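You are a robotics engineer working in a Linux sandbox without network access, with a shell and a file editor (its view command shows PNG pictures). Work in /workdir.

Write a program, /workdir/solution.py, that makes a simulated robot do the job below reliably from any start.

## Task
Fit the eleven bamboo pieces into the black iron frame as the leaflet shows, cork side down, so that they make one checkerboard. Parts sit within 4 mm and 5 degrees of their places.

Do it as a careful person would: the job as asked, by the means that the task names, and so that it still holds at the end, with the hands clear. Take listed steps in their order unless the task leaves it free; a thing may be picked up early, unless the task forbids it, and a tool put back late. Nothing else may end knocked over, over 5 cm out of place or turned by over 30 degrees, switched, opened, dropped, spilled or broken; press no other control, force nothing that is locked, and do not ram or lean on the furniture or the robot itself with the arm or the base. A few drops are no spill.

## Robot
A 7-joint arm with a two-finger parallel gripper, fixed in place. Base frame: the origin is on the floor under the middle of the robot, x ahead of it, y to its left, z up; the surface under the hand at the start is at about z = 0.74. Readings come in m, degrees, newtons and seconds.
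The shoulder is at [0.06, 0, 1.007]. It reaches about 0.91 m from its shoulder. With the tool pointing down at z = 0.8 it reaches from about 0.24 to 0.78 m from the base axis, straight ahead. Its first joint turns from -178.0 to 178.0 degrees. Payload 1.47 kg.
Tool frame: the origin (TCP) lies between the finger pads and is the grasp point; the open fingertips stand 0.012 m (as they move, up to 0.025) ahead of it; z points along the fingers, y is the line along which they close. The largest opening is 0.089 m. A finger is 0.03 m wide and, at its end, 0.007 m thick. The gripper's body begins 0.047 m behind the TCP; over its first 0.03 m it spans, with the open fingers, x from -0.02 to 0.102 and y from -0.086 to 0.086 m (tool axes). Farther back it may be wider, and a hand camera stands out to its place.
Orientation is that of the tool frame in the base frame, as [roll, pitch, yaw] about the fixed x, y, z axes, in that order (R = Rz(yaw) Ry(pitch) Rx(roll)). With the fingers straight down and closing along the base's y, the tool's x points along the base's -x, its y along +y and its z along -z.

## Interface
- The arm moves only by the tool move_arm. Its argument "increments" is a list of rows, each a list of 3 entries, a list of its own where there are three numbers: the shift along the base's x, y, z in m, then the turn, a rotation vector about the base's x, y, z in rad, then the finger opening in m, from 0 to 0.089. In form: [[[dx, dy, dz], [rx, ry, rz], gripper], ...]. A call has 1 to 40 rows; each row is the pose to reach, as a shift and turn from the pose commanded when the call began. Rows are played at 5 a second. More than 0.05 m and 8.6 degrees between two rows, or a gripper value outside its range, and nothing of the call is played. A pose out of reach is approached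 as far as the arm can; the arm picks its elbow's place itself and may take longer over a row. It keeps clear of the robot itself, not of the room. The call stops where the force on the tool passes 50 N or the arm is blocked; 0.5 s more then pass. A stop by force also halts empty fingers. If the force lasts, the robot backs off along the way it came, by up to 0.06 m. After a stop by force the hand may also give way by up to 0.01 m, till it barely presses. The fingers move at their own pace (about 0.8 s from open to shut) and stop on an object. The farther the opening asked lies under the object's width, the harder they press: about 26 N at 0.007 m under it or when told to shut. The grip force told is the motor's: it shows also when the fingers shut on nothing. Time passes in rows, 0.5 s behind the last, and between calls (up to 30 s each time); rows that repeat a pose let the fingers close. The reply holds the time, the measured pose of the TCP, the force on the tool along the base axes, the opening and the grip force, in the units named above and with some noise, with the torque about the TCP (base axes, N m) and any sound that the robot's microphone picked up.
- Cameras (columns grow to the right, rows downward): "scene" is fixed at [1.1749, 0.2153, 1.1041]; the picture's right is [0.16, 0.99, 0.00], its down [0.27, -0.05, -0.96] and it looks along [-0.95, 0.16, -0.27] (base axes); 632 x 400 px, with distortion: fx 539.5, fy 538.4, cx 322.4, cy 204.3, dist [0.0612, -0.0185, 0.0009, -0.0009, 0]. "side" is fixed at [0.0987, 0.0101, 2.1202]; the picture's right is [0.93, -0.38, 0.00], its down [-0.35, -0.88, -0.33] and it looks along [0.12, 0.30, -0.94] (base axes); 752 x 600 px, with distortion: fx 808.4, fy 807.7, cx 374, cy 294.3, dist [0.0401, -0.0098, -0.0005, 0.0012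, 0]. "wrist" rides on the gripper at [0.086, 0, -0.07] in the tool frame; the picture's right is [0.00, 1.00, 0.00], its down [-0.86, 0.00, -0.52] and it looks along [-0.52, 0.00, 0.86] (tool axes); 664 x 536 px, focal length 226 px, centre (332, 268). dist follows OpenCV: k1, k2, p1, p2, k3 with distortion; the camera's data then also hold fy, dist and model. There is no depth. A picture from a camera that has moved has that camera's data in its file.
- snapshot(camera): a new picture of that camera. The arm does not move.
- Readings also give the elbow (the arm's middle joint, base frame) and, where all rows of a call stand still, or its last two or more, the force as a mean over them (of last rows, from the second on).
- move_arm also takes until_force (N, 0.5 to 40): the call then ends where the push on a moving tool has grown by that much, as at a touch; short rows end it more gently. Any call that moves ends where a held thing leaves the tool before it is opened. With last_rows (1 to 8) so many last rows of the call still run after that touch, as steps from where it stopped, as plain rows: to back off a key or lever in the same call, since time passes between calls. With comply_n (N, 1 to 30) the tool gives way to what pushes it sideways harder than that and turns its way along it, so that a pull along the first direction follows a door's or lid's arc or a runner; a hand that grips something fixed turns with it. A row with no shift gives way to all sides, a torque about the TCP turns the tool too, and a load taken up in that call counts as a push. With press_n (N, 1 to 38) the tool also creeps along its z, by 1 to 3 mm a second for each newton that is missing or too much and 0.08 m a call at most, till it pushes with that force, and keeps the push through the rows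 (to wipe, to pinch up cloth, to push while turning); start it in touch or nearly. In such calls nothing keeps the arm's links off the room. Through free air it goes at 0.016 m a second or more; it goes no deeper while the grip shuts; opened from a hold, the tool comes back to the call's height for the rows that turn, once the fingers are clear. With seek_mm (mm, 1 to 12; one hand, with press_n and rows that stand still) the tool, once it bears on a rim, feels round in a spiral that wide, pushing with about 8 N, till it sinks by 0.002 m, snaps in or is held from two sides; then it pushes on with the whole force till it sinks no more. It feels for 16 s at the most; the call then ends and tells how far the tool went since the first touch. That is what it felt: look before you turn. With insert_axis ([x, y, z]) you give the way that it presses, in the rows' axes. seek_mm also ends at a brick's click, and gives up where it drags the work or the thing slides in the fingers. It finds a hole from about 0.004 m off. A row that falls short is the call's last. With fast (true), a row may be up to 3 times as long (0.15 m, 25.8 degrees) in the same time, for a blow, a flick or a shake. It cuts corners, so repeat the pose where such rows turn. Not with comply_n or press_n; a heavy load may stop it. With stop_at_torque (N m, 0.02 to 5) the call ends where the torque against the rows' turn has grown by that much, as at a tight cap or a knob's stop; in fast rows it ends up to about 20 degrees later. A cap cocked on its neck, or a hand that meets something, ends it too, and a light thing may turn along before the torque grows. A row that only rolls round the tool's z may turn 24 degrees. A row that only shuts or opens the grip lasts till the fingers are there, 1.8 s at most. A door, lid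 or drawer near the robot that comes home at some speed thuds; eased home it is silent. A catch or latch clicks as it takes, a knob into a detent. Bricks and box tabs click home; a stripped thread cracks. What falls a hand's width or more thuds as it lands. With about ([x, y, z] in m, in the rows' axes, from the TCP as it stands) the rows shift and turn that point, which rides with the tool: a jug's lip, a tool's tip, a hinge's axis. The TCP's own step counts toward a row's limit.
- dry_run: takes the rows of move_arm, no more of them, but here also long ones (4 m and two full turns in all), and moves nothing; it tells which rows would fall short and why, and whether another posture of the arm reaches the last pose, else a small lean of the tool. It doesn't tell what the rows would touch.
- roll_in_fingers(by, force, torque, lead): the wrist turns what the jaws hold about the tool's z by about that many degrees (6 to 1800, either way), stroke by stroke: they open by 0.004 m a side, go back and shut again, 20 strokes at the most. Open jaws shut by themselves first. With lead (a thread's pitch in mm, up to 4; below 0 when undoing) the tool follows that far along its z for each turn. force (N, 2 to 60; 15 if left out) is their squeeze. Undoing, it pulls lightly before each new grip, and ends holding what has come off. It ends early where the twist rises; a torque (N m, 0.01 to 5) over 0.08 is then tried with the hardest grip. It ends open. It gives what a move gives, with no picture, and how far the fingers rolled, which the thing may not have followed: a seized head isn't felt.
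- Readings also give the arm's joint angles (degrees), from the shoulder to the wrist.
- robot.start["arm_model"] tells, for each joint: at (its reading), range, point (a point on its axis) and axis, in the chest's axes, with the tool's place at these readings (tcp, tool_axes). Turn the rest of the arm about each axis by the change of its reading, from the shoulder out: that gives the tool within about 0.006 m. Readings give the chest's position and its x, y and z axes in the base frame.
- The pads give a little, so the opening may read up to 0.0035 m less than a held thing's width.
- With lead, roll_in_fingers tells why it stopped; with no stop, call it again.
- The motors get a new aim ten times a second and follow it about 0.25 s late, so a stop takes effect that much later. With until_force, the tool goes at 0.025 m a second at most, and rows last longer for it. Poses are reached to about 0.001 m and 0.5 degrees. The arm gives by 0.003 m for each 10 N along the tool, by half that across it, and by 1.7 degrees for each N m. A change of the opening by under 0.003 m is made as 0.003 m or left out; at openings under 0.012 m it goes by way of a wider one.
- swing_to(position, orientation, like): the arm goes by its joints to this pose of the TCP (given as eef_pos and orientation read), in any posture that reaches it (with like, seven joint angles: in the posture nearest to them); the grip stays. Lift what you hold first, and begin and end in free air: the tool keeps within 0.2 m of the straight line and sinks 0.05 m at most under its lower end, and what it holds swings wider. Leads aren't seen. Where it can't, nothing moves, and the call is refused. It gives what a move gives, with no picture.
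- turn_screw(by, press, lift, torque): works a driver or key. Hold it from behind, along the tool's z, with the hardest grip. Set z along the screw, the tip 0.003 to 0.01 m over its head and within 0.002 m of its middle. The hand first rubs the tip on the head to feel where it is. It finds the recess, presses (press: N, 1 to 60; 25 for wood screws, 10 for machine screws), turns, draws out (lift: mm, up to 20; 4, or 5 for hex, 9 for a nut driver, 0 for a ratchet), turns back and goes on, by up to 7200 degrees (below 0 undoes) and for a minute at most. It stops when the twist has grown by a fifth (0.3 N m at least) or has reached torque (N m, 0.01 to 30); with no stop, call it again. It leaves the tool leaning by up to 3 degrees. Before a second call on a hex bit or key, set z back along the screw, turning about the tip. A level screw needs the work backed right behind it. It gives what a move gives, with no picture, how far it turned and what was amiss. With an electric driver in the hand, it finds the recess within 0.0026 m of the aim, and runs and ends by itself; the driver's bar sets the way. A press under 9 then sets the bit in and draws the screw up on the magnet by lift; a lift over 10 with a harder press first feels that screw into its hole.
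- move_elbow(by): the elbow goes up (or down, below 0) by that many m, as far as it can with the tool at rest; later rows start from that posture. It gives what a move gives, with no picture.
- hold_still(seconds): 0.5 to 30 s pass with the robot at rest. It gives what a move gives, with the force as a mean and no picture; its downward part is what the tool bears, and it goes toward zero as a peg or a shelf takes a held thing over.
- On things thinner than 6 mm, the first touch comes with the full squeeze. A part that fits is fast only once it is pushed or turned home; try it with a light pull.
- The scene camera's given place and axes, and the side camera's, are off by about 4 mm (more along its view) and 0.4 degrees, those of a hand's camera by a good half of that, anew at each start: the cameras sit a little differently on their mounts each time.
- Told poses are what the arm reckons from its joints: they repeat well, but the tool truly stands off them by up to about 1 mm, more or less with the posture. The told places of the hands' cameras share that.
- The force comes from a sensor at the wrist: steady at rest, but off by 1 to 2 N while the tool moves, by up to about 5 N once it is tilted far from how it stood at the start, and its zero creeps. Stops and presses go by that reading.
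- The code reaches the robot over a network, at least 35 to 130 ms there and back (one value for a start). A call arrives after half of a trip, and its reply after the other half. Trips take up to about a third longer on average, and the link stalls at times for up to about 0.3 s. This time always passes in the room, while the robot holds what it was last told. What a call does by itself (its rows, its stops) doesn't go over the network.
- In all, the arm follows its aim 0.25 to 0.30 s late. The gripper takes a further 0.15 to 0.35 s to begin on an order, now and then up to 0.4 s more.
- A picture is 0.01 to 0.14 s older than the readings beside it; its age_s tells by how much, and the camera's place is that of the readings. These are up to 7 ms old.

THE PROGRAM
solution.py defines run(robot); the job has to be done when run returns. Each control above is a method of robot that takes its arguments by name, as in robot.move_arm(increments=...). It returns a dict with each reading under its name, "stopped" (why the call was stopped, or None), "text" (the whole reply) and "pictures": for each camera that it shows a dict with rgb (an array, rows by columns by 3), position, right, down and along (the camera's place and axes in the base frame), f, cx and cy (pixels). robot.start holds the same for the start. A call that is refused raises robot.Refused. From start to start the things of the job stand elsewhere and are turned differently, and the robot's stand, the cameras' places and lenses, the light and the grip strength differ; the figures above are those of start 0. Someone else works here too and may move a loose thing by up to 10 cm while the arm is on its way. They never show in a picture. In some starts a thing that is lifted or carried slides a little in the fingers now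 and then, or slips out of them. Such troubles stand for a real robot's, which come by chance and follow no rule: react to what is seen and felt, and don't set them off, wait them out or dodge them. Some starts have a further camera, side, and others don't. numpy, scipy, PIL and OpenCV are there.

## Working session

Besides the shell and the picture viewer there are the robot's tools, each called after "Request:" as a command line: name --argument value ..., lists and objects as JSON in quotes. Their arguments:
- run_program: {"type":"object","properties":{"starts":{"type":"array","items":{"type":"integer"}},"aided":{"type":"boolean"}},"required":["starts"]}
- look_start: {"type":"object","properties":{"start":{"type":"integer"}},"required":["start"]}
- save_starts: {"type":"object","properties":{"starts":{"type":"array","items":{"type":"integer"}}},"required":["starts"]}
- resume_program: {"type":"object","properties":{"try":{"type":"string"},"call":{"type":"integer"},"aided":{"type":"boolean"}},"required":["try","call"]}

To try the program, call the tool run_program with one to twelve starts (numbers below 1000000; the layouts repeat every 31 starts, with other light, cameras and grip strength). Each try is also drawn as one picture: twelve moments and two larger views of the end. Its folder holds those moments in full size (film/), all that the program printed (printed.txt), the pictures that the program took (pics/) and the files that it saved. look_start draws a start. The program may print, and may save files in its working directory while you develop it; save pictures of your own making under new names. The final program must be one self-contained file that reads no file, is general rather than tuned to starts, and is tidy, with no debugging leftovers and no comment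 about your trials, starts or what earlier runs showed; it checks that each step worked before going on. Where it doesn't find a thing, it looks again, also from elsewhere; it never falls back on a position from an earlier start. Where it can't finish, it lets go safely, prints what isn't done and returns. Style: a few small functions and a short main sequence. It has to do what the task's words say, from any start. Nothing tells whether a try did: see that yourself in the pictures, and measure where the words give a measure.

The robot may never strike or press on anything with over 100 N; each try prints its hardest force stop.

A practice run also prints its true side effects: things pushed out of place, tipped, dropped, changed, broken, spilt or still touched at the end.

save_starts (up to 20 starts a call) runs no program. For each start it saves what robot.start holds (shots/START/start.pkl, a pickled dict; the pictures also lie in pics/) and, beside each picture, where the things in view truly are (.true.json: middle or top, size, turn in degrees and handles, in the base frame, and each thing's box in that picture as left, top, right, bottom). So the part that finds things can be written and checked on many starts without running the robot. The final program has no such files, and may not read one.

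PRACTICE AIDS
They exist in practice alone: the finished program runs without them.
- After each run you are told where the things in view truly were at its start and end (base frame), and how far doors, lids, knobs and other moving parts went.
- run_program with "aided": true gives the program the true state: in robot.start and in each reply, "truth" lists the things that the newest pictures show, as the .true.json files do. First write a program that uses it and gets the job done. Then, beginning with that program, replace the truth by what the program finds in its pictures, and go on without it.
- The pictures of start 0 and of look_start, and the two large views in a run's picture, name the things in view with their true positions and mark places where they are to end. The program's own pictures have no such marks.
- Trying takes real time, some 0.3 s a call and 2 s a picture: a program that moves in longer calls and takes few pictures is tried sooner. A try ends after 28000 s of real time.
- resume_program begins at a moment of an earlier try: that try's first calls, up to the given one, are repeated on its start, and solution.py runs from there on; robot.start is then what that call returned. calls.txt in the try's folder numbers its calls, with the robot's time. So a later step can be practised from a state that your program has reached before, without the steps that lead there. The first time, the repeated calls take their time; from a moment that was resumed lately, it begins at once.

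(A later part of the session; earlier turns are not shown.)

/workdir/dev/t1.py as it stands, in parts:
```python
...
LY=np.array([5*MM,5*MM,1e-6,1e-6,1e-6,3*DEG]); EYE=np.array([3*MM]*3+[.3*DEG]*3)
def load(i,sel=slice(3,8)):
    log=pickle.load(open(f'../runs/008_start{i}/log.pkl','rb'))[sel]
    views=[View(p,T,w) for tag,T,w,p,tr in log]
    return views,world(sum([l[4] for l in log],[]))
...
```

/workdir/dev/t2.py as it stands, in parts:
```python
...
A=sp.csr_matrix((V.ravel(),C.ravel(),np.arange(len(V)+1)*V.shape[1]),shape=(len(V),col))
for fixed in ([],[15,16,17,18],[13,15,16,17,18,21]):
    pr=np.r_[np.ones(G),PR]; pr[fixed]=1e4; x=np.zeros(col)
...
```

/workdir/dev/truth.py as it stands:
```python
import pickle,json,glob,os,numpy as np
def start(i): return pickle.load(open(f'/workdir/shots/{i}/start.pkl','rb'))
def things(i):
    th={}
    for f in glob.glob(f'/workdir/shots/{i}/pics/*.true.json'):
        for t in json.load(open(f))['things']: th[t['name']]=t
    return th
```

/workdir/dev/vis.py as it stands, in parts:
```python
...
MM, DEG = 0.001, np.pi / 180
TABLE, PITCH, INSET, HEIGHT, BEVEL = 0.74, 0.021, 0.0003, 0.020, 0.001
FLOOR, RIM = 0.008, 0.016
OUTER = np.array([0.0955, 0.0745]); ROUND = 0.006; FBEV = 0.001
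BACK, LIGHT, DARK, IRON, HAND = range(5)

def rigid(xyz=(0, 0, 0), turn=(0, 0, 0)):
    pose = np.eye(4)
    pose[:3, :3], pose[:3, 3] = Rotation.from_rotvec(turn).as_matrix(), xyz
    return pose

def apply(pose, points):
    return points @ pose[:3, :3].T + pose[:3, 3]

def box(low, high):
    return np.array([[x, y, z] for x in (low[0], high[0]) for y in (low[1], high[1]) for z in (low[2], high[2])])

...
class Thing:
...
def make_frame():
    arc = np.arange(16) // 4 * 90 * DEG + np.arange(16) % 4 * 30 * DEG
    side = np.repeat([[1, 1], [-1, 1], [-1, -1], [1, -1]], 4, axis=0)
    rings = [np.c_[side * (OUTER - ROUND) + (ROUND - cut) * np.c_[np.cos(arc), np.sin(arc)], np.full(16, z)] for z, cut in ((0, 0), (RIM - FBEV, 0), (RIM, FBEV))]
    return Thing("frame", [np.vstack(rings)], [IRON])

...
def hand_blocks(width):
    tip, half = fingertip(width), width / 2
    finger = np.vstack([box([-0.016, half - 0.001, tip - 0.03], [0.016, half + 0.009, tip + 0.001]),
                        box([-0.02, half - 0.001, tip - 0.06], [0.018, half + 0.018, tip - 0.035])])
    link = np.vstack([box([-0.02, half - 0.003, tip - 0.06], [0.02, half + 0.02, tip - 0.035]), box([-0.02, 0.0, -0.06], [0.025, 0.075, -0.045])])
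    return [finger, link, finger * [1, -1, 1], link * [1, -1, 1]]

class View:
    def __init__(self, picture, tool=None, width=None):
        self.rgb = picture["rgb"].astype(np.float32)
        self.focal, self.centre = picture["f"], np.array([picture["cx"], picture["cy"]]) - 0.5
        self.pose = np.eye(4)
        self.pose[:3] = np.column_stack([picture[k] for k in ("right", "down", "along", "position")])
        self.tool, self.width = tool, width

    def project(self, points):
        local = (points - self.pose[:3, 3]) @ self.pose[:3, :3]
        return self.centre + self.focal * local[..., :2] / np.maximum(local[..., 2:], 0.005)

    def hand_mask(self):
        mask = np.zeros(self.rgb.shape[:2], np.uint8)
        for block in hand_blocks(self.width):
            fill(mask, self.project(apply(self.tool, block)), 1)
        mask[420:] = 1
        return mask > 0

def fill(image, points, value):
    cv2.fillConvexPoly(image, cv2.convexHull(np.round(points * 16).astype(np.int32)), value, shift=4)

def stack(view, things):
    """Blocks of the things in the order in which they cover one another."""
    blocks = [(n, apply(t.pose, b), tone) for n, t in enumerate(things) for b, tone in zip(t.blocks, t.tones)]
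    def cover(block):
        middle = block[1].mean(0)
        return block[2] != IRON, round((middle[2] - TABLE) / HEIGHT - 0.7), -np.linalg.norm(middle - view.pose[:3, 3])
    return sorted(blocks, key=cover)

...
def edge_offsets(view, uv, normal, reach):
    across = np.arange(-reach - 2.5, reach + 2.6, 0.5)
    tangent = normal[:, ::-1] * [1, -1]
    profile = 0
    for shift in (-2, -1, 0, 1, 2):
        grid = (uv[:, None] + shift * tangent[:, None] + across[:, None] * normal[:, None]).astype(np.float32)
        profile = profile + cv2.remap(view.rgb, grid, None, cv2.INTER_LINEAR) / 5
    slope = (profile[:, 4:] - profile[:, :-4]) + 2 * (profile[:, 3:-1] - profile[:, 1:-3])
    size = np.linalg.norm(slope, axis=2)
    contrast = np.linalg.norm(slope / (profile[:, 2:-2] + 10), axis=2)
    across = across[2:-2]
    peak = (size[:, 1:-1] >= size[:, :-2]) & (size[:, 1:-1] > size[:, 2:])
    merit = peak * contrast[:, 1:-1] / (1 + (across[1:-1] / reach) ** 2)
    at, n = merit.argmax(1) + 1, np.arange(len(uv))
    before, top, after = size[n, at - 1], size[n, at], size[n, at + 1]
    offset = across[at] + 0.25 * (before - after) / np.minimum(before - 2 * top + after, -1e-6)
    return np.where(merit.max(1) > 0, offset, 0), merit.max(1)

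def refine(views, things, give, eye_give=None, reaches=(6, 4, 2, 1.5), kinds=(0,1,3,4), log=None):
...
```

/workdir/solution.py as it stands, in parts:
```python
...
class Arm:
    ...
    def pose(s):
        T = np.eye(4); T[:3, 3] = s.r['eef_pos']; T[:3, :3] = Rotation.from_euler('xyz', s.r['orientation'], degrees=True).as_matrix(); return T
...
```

View /workdir/dev/g.png

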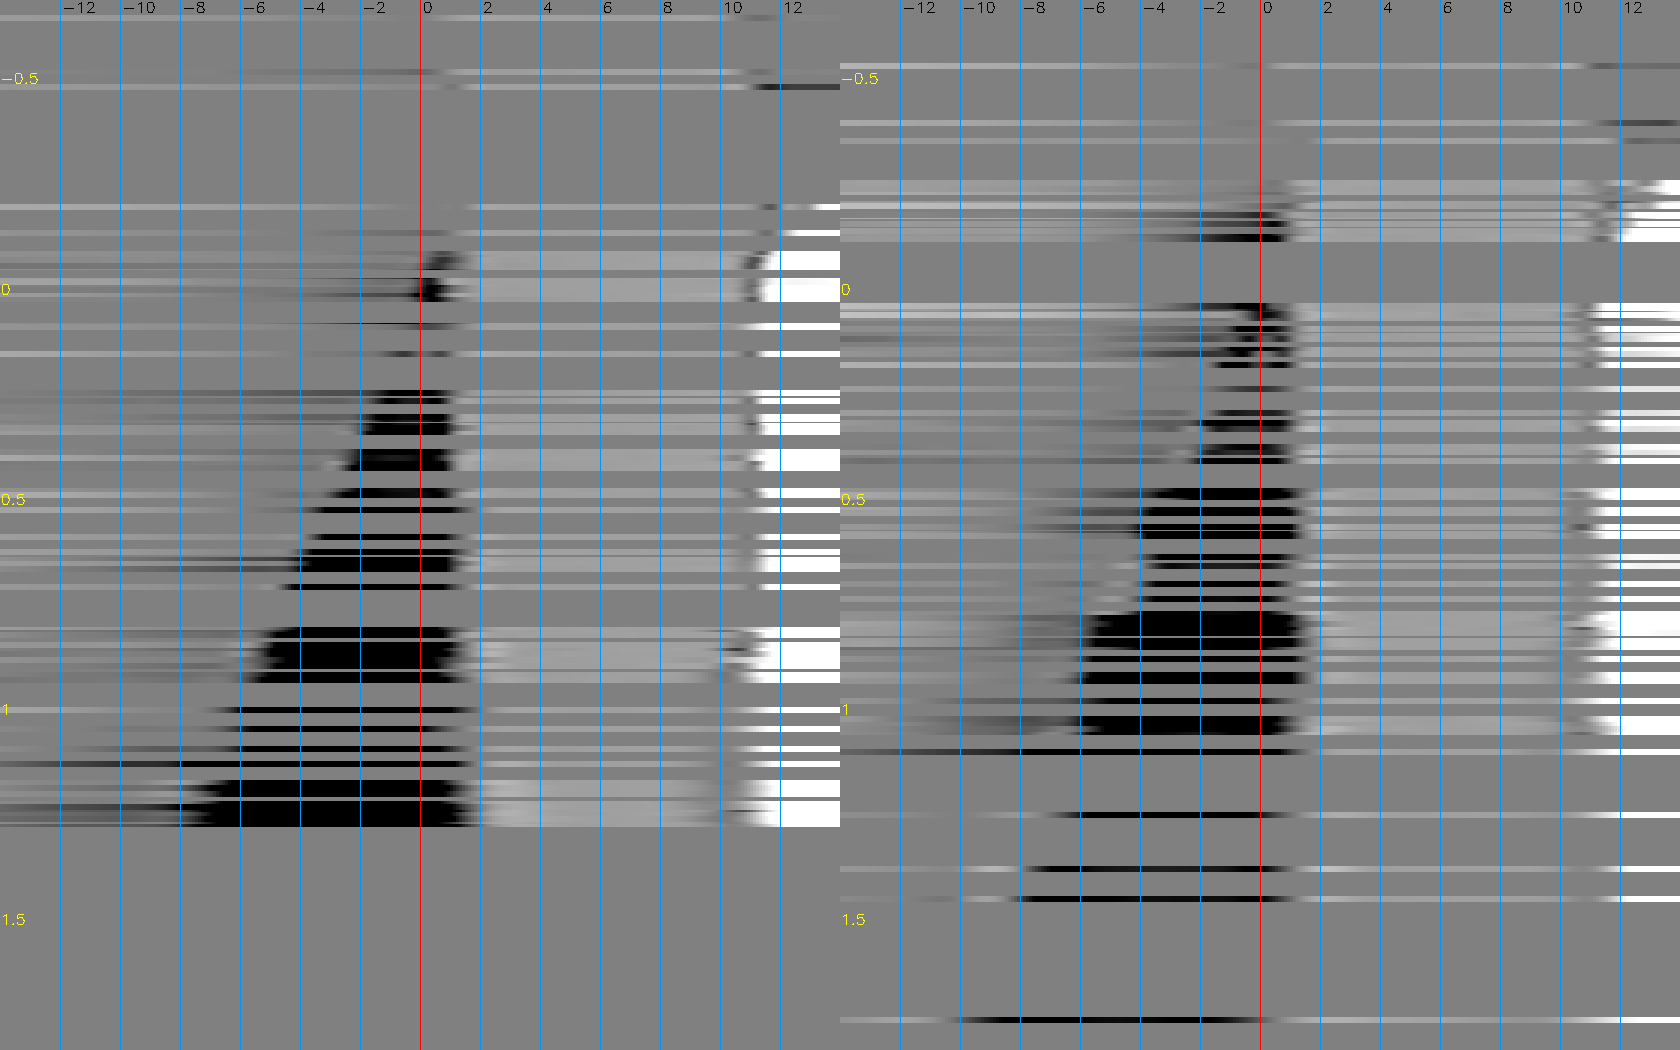

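```bash
cd /workdir/dev; sed -i 's/0.74, 0.021, 0.0003, 0.020, 0.001/0.74, 0.021, 0.0003, 0.020, 0.0012/; s/FLOOR, RIM = 0.008, 0.016/FLOOR, RIM = 0.008, 0.0151/; s/FBEV = 0.001$/FBEV = 0.0/; s/\[0.0955, 0.0745\]/[0.0953, 0.0743]/' vis.py
python - <<'E'
s=open('vis.py').read()
s=s.replace('''    slope = (profile[:, 4:] - profile[:, :-4]) + 2 * (profile[:, 3:-1] - profile[:, 1:-3])
    size = np.linalg.norm(slope, axis=2)
''','''    slope = (profile[:, 4:] - profile[:, :-4]) + 2 * (profile[:, 3:-1] - profile[:, 1:-3])
    lin = profile ** GAMMA
    size = np.linalg.norm((lin[:, 4:] - lin[:, :-4]) + 2 * (lin[:, 3:-1] - lin[:, 1:-3]), axis=2)
''').replace('BACK, LIGHT','import os; GAMMA=float(os.environ.get("G",1))\nBACK, LIGHT',1)
open('vis.py','w').write(s)
E
sed -i 's/for fixed in (\[\],\[15,16,17,18\],/for fixed in ([15,16,17,18],/' t2.py
for g in 1 1.5 2.2; do echo G=$g; G=$g python t2.py | sed 's/([0-9.]*) / /g'; done
```

```text
G=1
fx_out<45=0.14 fy_out<45=0.11 f_dz<45=-0.89 fx_out>45=-0.09 fy_out>45=-0.08 f_dz>45=-0.56 fbot_x=0.05 fbot_y=-0.21 p_out<45=0.09 p_dz<45=-1.00 p_out>45=0.04 p_dz>45=-0.97 p_vert=0.06 seam_dz=-0.97 seam_light=0.10 focal=0.00 cx=0.00 cy=0.00 k1=-0.00 pb_out=-0.02 pb_dz=-0.03 sil_px=-0.13(0.02)
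[np.float64(0.072), np.float64(0.248), np.float64(0.259), np.float64(0.074), np.float64(0.097)]
fx_out<45=-0.00 fy_out<45=-0.02 f_dz<45=0.03 fx_out>45=0.04 fy_out>45=0.05 f_dz>45=0.12 fbot_x=-0.15 fbot_y=-0.45 p_out<45=0.01 p_dz<45=-0.07 p_out>45=0.03 p_dz>45=-0.10 p_vert=-0.04 seam_dz=-0.00 seam_light=0.10 focal=0.00 cx=0.00 cy=0.00 k1=-0.00 pb_out=-0.03 pb_dz=0.96 sil_px=-0.00(0.00)
[np.float64(0.077), np.float64(0.306), np.float64(0.265), np.float64(0.076), np.float64(0.102)]
G=1.5
fx_out<45=0.12 fy_out<45=0.10 f_dz<45=-0.92 fx_out>45=-0.06 fy_out>45=-0.06 f_dz>45=-0.61 fbot_x=0.03 fbot_y=-0.20 p_out<45=0.07 p_dz<45=-1.04 p_out>45=0.04 p_dz>45=-1.03 p_vert=0.06 seam_dz=-1.02 seam_light=0.05 focal=0.00 cx=0.00 cy=0.00 k1=0.00 pb_out=-0.01 pb_dz=-0.13 sil_px=-0.06(0.02)
[np.float64(0.069), np.float64(0.232), np.float64(0.25), np.float64(0.065), np.float64(0.088)]
fx_out<45=0.02 fy_out<45=0.00 f_dz<45=0.07 fx_out>45=0.12 fy_out>45=0.11 f_dz>45=0.14 fbot_x=-0.13 fbot_y=-0.41 p_out<45=0.03 p_dz<45=-0.05 p_out>45=0.04 p_dz>45=-0.06 p_vert=0.01 seam_dz=-0.00 seam_light=0.05 focal=0.00 cx=0.00 cy=0.00 k1=-0.00 pb_out=-0.02 pb_dz=0.90 sil_px=-0.00(0.00)
[np.float64(0.071), np.float64(0.308), np.float64(0.252), np.float64(0.066), np.float64(0.09)]
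G=2.2
fx_out<45=0.11 fy_out<45=0.09 f_dz<45=-0.95 fx_out>45=0.00 fy_out>45=-0.02 f_dz>45=-0.68 fbot_x=-0.01 fbot_y=-0.19 p_out<45=0.05 p_dz<45=-1.09 p_out>45=0.05 p_dz>45=-1.10 p_vert=0.06 seam_dz=-1.07 seam_light=-0.01 focal=0.00 cx=0.00 cy=0.00 k1=0.00 pb_out=0.02 pb_dz=-0.23 sil_px=0.03(0.02)
[np.float64(0.071), np.float64(0.236), np.float64(0.252), np.float64(0.063), np.float64(0.086)]
fx_out<45=0.05 fy_out<45=0.04 f_dz<45=0.11 fx_out>45=0.20 fy_out>45=0.18 f_dz>45=0.17 fbot_x=-0.15 fbot_y=-0.36 p_out<45=0.05 p_dz<45=-0.03 p_out>45=0.04 p_dz>45=-0.02 p_vert=0.05 seam_dz=-0.00 seam_light=-0.01 focal=0.00 cx=0.00 cy=-0.00 k1=-0.00 pb_out=0.00 pb_dz=0.83 sil_px=0.00(0.00)
[np.float64(0.073), np.float64(0.303), np.float64(0.253), np.float64(0.062), np.float64(0.087)]
```

```bash
cd /workdir/dev; sed -i 's/0.74, 0.021, 0.0003, 0.020, 0.0012/0.74, 0.021, 0.00025, 0.020, 0.0012/; s/FLOOR, RIM = 0.008, 0.0151/FLOOR, RIM = 0.008, 0.0152/; s/\[0.0953, 0.0743\]/[0.0954, 0.0744]/; s/"G",1)/"G",2.1)/' vis.py
cat > t4.py <<'E'
from t1 import *
D=[]
for i in (1,5,9,11,12,13,15,17,20,22,24,29):
    views,things=load(i,slice(3,12))
    refine(views,things,[LY]*len(things),EYE,(10,8,6,4,2))
    sv=load(i,slice(0,3))[0]
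    for vi,v in enumerate(views+sv):
        if v in sv: refine([v],things,[np.full(6,1e-7)]*len(things),EYE,(6,4,3,2))
        lab=np.zeros(v.rgb.shape[:2],'u1')
        for o,c,t in stack(v,things):
            if ((c-v.pose[:3,3])@v.pose[:3,2]).min()>.01: fill(lab,v.project(c),t)
        hm=v.hand_mask(); wood=np.isin(lab,(1,2)).astype('u1')
        near=cv2.dilate(wood,np.ones((25,25)))>0
        k=np.ones((3,3)); pure=cv2.erode(lab,k)==cv2.dilate(lab,k); pure&=~((lab==0)&(cv2.dilate(wood,np.ones((5,5)))>0))
        im=cv2.GaussianBlur(v.rgb,(0,0),.8); lg=np.log(im+3)
        body=np.median(lg[465:520,250:420].reshape(-1,3),0); px=lg[:420:4,::4].reshape(-1,3); top=np.median(px[px[:,2]>np.percentile(px[:,2],75)],0)
        sel=np.argwhere(pure&near&~hm); sel=sel[np.random.permutation(len(sel))[:4000]]
        if i in (15,17): sel=sel[lab[tuple(sel.T)]!=3]
        D.append(np.c_[np.full(len(sel),i),np.full(len(sel),vi),lab[tuple(sel.T)],lg[tuple(sel.T)],np.tile(np.r_[body,top],(len(sel),1))])
D=np.vstack(D); np.save('pix.npy',D.astype('f4'))
E
python t4.py; cat > t5.py <<'E'
import numpy as np,cv2
from scipy.optimize import minimize
D=np.load('pix.npy').astype(float); lab=D[:,2]; 
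def logit(X,y):
    X=np.c_[X,np.ones(len(X))]; w=np.zeros(X.shape[1])
    for _ in range(25):
        p=1/(1+np.exp(-np.clip(X@w,-30,30))); w+=np.linalg.solve((X.T*(p*(1-p)))@X+1e-3*np.eye(len(w)),X.T@(y-p))
    return w,(X@w>0)!=y
ims=[]
for name,ref in (('body',D[:,6:9]),('top',D[:,9:12])):
    L=D[:,3:6]-ref; s=L[:,0]-L[:,2]; h=L[:,0]-L[:,1]; b=L[:,1]
    wood=(lab==1)|(lab==2)
    for fn,X in (('s',np.c_[s]),('shb',np.c_[s,h,b])):
        w,e=logit(X,wood); print(name,'wood',fn,w.round(1),[round(e[lab==k].mean(),3) for k in range(4)])
    for fn,X in (('b',np.c_[b]),('sh',np.c_[s,h]),('shb',np.c_[s,h,b])):
        w,e=logit(X[wood],lab[wood]==1); print(name,'light',fn,w.round(1),round(e.mean(),3),[round(e[D[wood,0]==k].mean(),2) for k in np.unique(D[:,0])])
    im=np.full((600,900,3),255,'u1'); idx=np.random.permutation(len(D))[:60000]
    col=np.array([[200,200,0],[0,160,255],[0,0,160],[0,0,0]])
    im[np.clip(450-h[idx]*700,0,599).astype(int),np.clip(200+s[idx]*400,0,899).astype(int)]=col[lab[idx].astype(int)]
    for x in (0,.5,1): cv2.line(im,(int(200+400*x),0),(int(200+400*x),600),(0,255,0))
    for y in (0,.2,.4): cv2.line(im,(0,int(450-700*y)),(900,int(450-700*y)),(0,255,0))
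    ims.append(im)
cv2.imwrite('g.png',np.hstack(ims))
E
python t5.py | sed 's/np.float64//g'
```

```text
body wood s [23.2 -4.7] [(0.005), (0.01), (0.022), (0.005)]
body wood shb [ 9.  47.1  0.3 -5.1] [(0.003), (0.011), (0.013), (0.02)]
body light b [4.  1.8] 0.241 [(0.25), (0.25), (0.24), (0.27), (0.19), (0.27), (0.21), (0.25), (0.28), (0.23), (0.23), (0.23)]
body light sh [ 23.1 -99.3   4.7] 0.052 [(0.04), (0.06), (0.07), (0.05), (0.06), (0.04), (0.06), (0.05), (0.04), (0.06), (0.06), (0.06)]
body light shb [ 22.1 -93.8   1.    4.7] 0.049 [(0.04), (0.05), (0.06), (0.05), (0.05), (0.04), (0.05), (0.05), (0.04), (0.05), (0.05), (0.06)]
top wood s [23.4 -7. ] [(0.004), (0.009), (0.022), (0.005)]
top wood shb [ 2.7 73.6  1.3 -8. ] [(0.002), (0.009), (0.01), (0.02)]
top light b [4.1 3.6] 0.243 [(0.26), (0.24), (0.25), (0.26), (0.2), (0.28), (0.22), (0.28), (0.25), (0.22), (0.24), (0.22)]
top light sh [  24.3 -106.7    7.7] 0.041 [(0.03), (0.04), (0.07), (0.04), (0.04), (0.03), (0.04), (0.04), (0.03), (0.04), (0.04), (0.05)]
top light shb [  23.9 -104.3    0.4    7.8] 0.04 [(0.03), (0.04), (0.06), (0.04), (0.04), (0.03), (0.04), (0.04), (0.03), (0.04), (0.04), (0.04)]
```

View /workdir/dev/g.png

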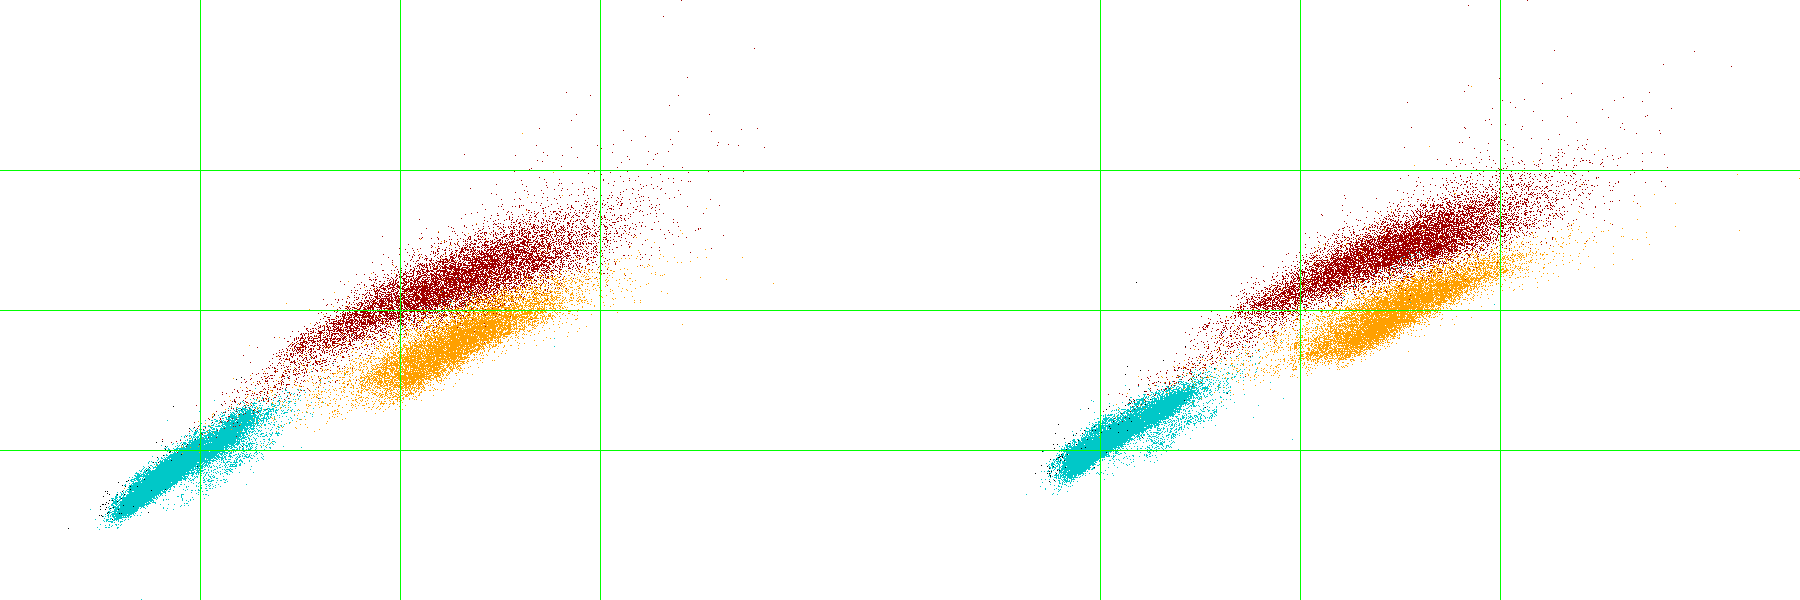

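```bash
cd /workdir/dev; cat >> vis.py <<'E'

def evidence(view):
    """Per pixel: seen, light cell, dark cell, much darker than the table, any cell."""
    level = np.log(cv2.GaussianBlur(view.rgb, (0, 0), 0.8) + 3)
    seen = np.ones(level.shape[:2], bool) if view.tool is None else ~view.hand_mask()
    pixels = level[seen][::7]
    white = pixels.min(1)
    red, green, blue = np.moveaxis(level - np.median(pixels[white >= np.percentile(white, 80)], axis=0), 2, 0)
    wood = np.clip(0.5 + (red - green + 0.04 * (red - blue) - 0.11) / 0.06, 0, 1)
    light = np.clip(0.5 + (0.228 * (red - blue) - (red - green) + 0.072) / 0.04, 0, 1)
    gloom = np.maximum(np.clip((-blue - 0.55) / 0.4, 0, 1), wood)
    return (np.dstack([seen, wood * light, wood * (1 - light), gloom, wood]) * seen[..., None]).astype(np.float32)

def from_above(view, middle, half, grain):
    ticks = np.arange(-half, half + 1) * grain
    points = np.dstack([*np.meshgrid(ticks, ticks), np.zeros((len(ticks),) * 2)]) + middle
    uv = view.project(points).astype(np.float32).clip(-9, 9999)
    return [cv2.remap(layer, uv, None, cv2.INTER_LINEAR) for layer in view.layers]

def match(views, thing, middle, turns, span, grain):
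    """The orientation among turns, and the place within span of middle, that explains the pictures best."""
    corners = np.array([[apply(rigid(turn=turn), block) for block in thing.blocks] for turn in turns]) if False else None
    poses = [rigid(middle, turn) for turn in turns]
    level = np.array([*middle[:2], middle[2] + 0.012])
    rim = np.ones((2 * int(0.008 / grain + 0.5) + 1,) * 2, np.uint8)
    margin = int(span / grain)
    hit = np.zeros((len(poses), 2 * margin + 1, 2 * margin + 1), np.float32)
    total = hit + 4e-4 / grain ** 2
    flat = np.vstack(thing.blocks)
    corners = np.array([apply(pose, flat) for pose in poses])
    parts = np.split(np.arange(len(flat)), np.cumsum([len(b) for b in thing.blocks])[:-1])
    for view in views:
        eye = view.pose[:3, 3]
        shadow = (eye + (corners - eye) * (level[2] - eye[2]) / (corners[..., 2:] - eye[2]) - level)[..., :2] / grain
        half = int(np.abs(shadow).max()) + len(rim) // 2 + 1
        layers = from_above(view, level, half + margin, grain)
        if layers[IRON].sum() * grain ** 2 < 4e-4: continue
        far = np.array([np.linalg.norm(corners[:, part].mean(1) - eye, axis=1) for part in parts]).T
        for n in range(len(poses)):
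            tones = np.zeros((2 * half + 1,) * 2, np.uint8)
            for k in np.argsort(-far[n]):
                fill(tones, shadow[n, parts[k]] + half, thing.tones[k])
            body = (tones > 0).astype(np.uint8)
            def overlap(layer, mask): return cv2.matchTemplate(layers[layer], mask.astype(np.float32), cv2.TM_CCORR)
            hit[n] += sum(overlap(tone, tones == tone) for tone in set(thing.tones))
            total[n] += overlap(0, body) + (3 if IRON in thing.tones else 1) * overlap(IRON if IRON in thing.tones else 4, cv2.dilate(body, rim) - body)
    score = hit / total
    n, row, column = np.unravel_index(score.argmax(), score.shape)
    return float(score.max()), rigid([(column - margin) * grain, (row - margin) * grain, 0]) @ poses[n]
E
cat > t6.py <<'E'
from t1 import *
import truth
print([t['name'] for t in pickle.load(open('../runs/008_start1/log.pkl','rb'))[1][4]])
views,things=load(1,slice(0,8)); refine(views,things,[LY]*len(things),EYE,(10,8,6,4,2)); F=things[0].pose
ims=[]
for v in (views[3],views[5]):
    v.layers=list(np.moveaxis(v.rgb,2,0).copy()); 
    t=np.arange(-400,400)*.25*MM; P=np.dstack([*np.meshgrid(t,-t+.04),np.full((800,800),.012)])
    im=cv2.remap(v.rgb,v.project(apply(F,P)).astype('f4'),None,cv2.INTER_CUBIC)[:,:,::-1].clip(0,255); im=(255*(im/255)**.6).astype('u1').copy()
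    for k in range(0,800,40): cv2.line(im,(k,0),(k,800),(255,100,0)); cv2.line(im,(0,k),(800,k),(255,100,0)); cv2.putText(im,str(140-k//4),(0,k),0,.4,(0,0,255)); cv2.putText(im,str(k//4-100),(k,790),0,.4,(0,0,255))
    ims.append(im)
cv2.imwrite('g.png',np.hstack(ims))
E
python t6.py; ls ../runs/008_start1; cat ../shots/1/pics/000_scene.true.json | head -c 600
```

```text
['iron frame', 'long bamboo piece', 'square bamboo piece', 'corner bamboo piece', 'hooked bamboo piece', 'stepped bamboo piece', 'tee bamboo piece', 'notched bamboo piece', 'thick bamboo piece', 'zigzag bamboo piece', 'angle bamboo piece', 'crooked bamboo piece', 'leaflet']
calls.txt
film
film.png
log.pkl
pics
printed.txt
solution.py
{"time_s": 0.0, "things": [{"name": "iron frame", "centre": [0.562, -0.005, 0.749], "size": [0.191, 0.193, 0.017], "yaw": -94.0, "tilt": 0, "foot_top_z": [0.74, 0.757], "box": [312, 231, 440, 296]}, {"name": "long bamboo piece", "centre": [0.362, -0.038, 0.75], "size": [0.083, 0.02, 0.02], "yaw": -101.0, "tilt": 0, "foot_top_z": [0.74, 0.76], "box": [274, 274, 302, 312]}, {"name": "square bamboo piece", "centre": [0.37, -0.217, 0.75], "size": [0.041, 0.041, 0.02], "yaw": -164.0, "tilt": 0, "foot_top_z": [0.74, 0.76], "box": [331, 333, 379, 373]}, {"name": "corner bamboo piece", "centre": [0.63
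```

View /workdir/dev/g.png

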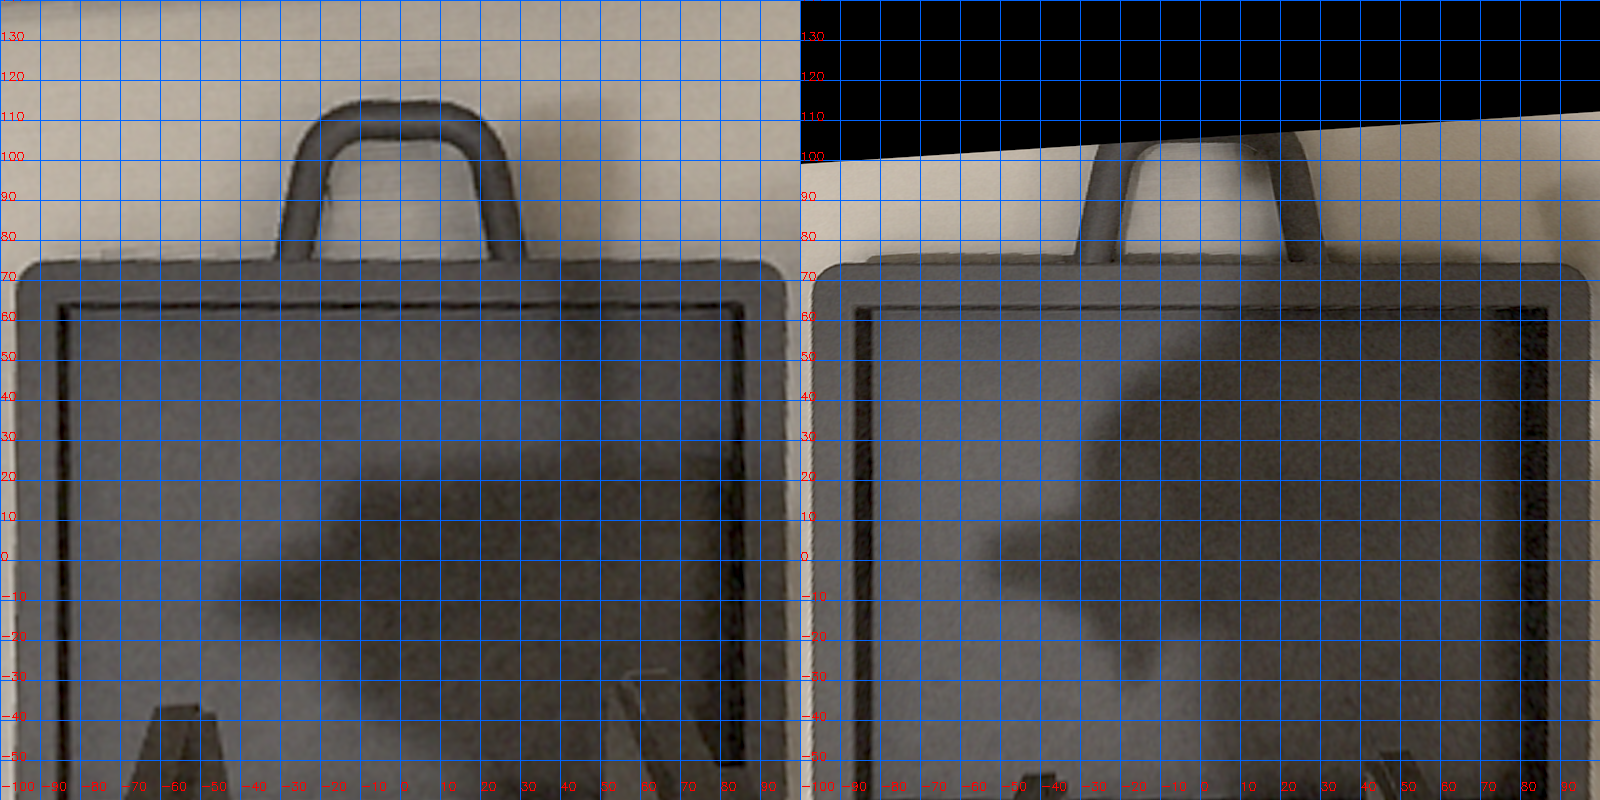

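```bash
cd /workdir/dev; python - <<'E'
s=open('vis.py').read()
s=s.replace('''    return Thing("frame", [np.vstack(rings)], [IRON])''','''    bends = np.array([(-27, 76, 12), (-22, 103, 12), (-13, 110, 12), (13, 110, 12), (22, 103, 12), (27, 76, 12)]) * MM
    knot = box([-4 * MM] * 3, [4 * MM] * 3)
    handle = [np.vstack([knot + a, knot + b]) for a, b in zip(bends, bends[1:])]
    return Thing("frame", [np.vstack(rings)] + handle, [IRON] * 6)''')
s=s.replace("        self.tool, self.width = tool, width\n","        self.tool, self.width = tool, width\n        self.layers = cv2.split(evidence(self))\n")
s=s.replace("    corners = np.array([[apply(rigid(turn=turn), block) for block in thing.blocks] for turn in turns]) if False else None\n","")
s=s.replace('''box([-0.02, 0.0, -0.06], [0.025, 0.075, -0.045])])''','''box([-0.02, half * 0.7 + 0.005, -0.06], [0.016, half * 0.4 + 0.052, -0.045])])''')
open('vis.py','w').write(s)
E
cat > t7.py <<'E'
from t1 import *
from scipy.optimize import minimize
data=[]
for i in (1,5,9,11,12,13,15,17,20,22,24,29):
    log=pickle.load(open(f'../runs/008_start{i}/log.pkl','rb'))
    lf=[t for l in log for t in l[4] if t['name']=='leaflet'][0]; fr=[t for l in log for t in l[4] if t['name']=='iron frame'][0]
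    views,_=load(i,slice(0,4)); T=rigid([*lf['centre'][:2],TABLE],[0,0,lf['yaw']*DEG]); print(i,lf['centre'],lf['size'],lf['yaw'],(apply(np.linalg.inv(T),np.array(fr['centre']))).round(2),fr['yaw'])
    data.append((T,[(v,cv2.GaussianBlur(v.layers[1]-v.layers[2],(0,0),3)) for v in views]))
r,c=np.mgrid[0:6:.25,0:8:.25]+.125; sign=np.where((r.astype(int)+c.astype(int))%2,1,-1).ravel(); r=r.ravel(); c=c.ravel()
def cost(p,rot):
    x0,y0,z0,cell,slope=p*[MM,MM,MM,MM,DEG]; up=(6-r)*cell
    P=np.c_[x0+(c-4)*cell,y0+up*np.cos(slope),z0+up*np.sin(slope)]; s=0
    for T,vs in data:
        W=apply(T@rigid(turn=[0,0,rot]),P)
        for v,e in vs: s+=(cv2.remap(e,v.project(W)[None].astype('f4').clip(-9,9999),None,1)[0]*sign).mean()
    return -s
best=[]
for rot in (0,np.pi/2,np.pi,-np.pi/2):
  for x0 in (-70,-50,-30):
    for y0 in (-85,-70):
        o=minimize(cost,[x0,y0,20,35,54],args=(rot,),method='Powell',options=dict(maxfev=250)); best.append((o.fun,rot,o.x.round(1)))
best.sort(key=lambda b:b[0]); print(best[:3])
o=minimize(cost,best[0][2],args=(best[0][1],),method='Nelder-Mead',options=dict(maxfev=1500)); print(o.fun,o.x)
E
python t7.py
```

```text
1 [0.787, -0.01, 0.873] [0.42, 0.193, 0.265] -90.0 [-0.01 -0.22  0.01] -94.0
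5 [0.31, 0.737, 0.873] [0.42, 0.193, 0.265] 0.0 [-0.01 -0.22  0.01] 86.0
9 [0.46, 0.787, 0.873] [0.42, 0.193, 0.265] 0.0 [ 0.   -0.21  0.01] 2.0
11 [0.414, 0.73, 0.873] [0.42, 0.193, 0.265] -1.0 [-0.   -0.21  0.01] 0.0
12 [0.389, 0.729, 0.873] [0.42, 0.193, 0.265] -1.0 [ 0.02 -0.21  0.01] 1.0
13 [0.561, 0.604, 0.873] [0.42, 0.193, 0.265] -46.0 [ 0.03 -0.25  0.01] -42.0
15 [0.466, 0.731, 0.873] [0.42, 0.193, 0.265] -1.0 [ 0.06 -0.22  0.01] 85.0
17 [0.424, 0.781, 0.873] [0.42, 0.193, 0.265] 1.0 [-0.02 -0.22  0.01] 0.0
20 [0.937, 0.04, 0.873] [0.42, 0.193, 0.265] -90.0 [ 0.09 -0.22  0.01] -95.0
22 [0.359, 0.73, 0.873] [0.42, 0.193, 0.265] -2.0 [ 0.02 -0.23  0.01] 0.0
24 [0.47, 0.73, 0.873] [0.42, 0.193, 0.265] 1.0 [-0.01 -0.21  0.01] 0.0
29 [0.36, 0.737, 0.873] [0.42, 0.193, 0.265] 0.0 [ 0.   -0.22  0.01] 1.0
[(np.float64(-15.976079786810361), 0, array([-49.6, -85.2,  23.1,  33.1,  60. ])), (np.float64(-15.974651273230197), 0, array([-49.6, -85.1,  23.1,  33.1,  60.1])), (np.float64(-15.958050971990538), 0, array([-49.5, -86.3,  24.4,  33. ,  59.4]))]
-15.977968969782575 [-49.59485684 -85.38771609  23.35387477  33.06906048  60.01651822]
```

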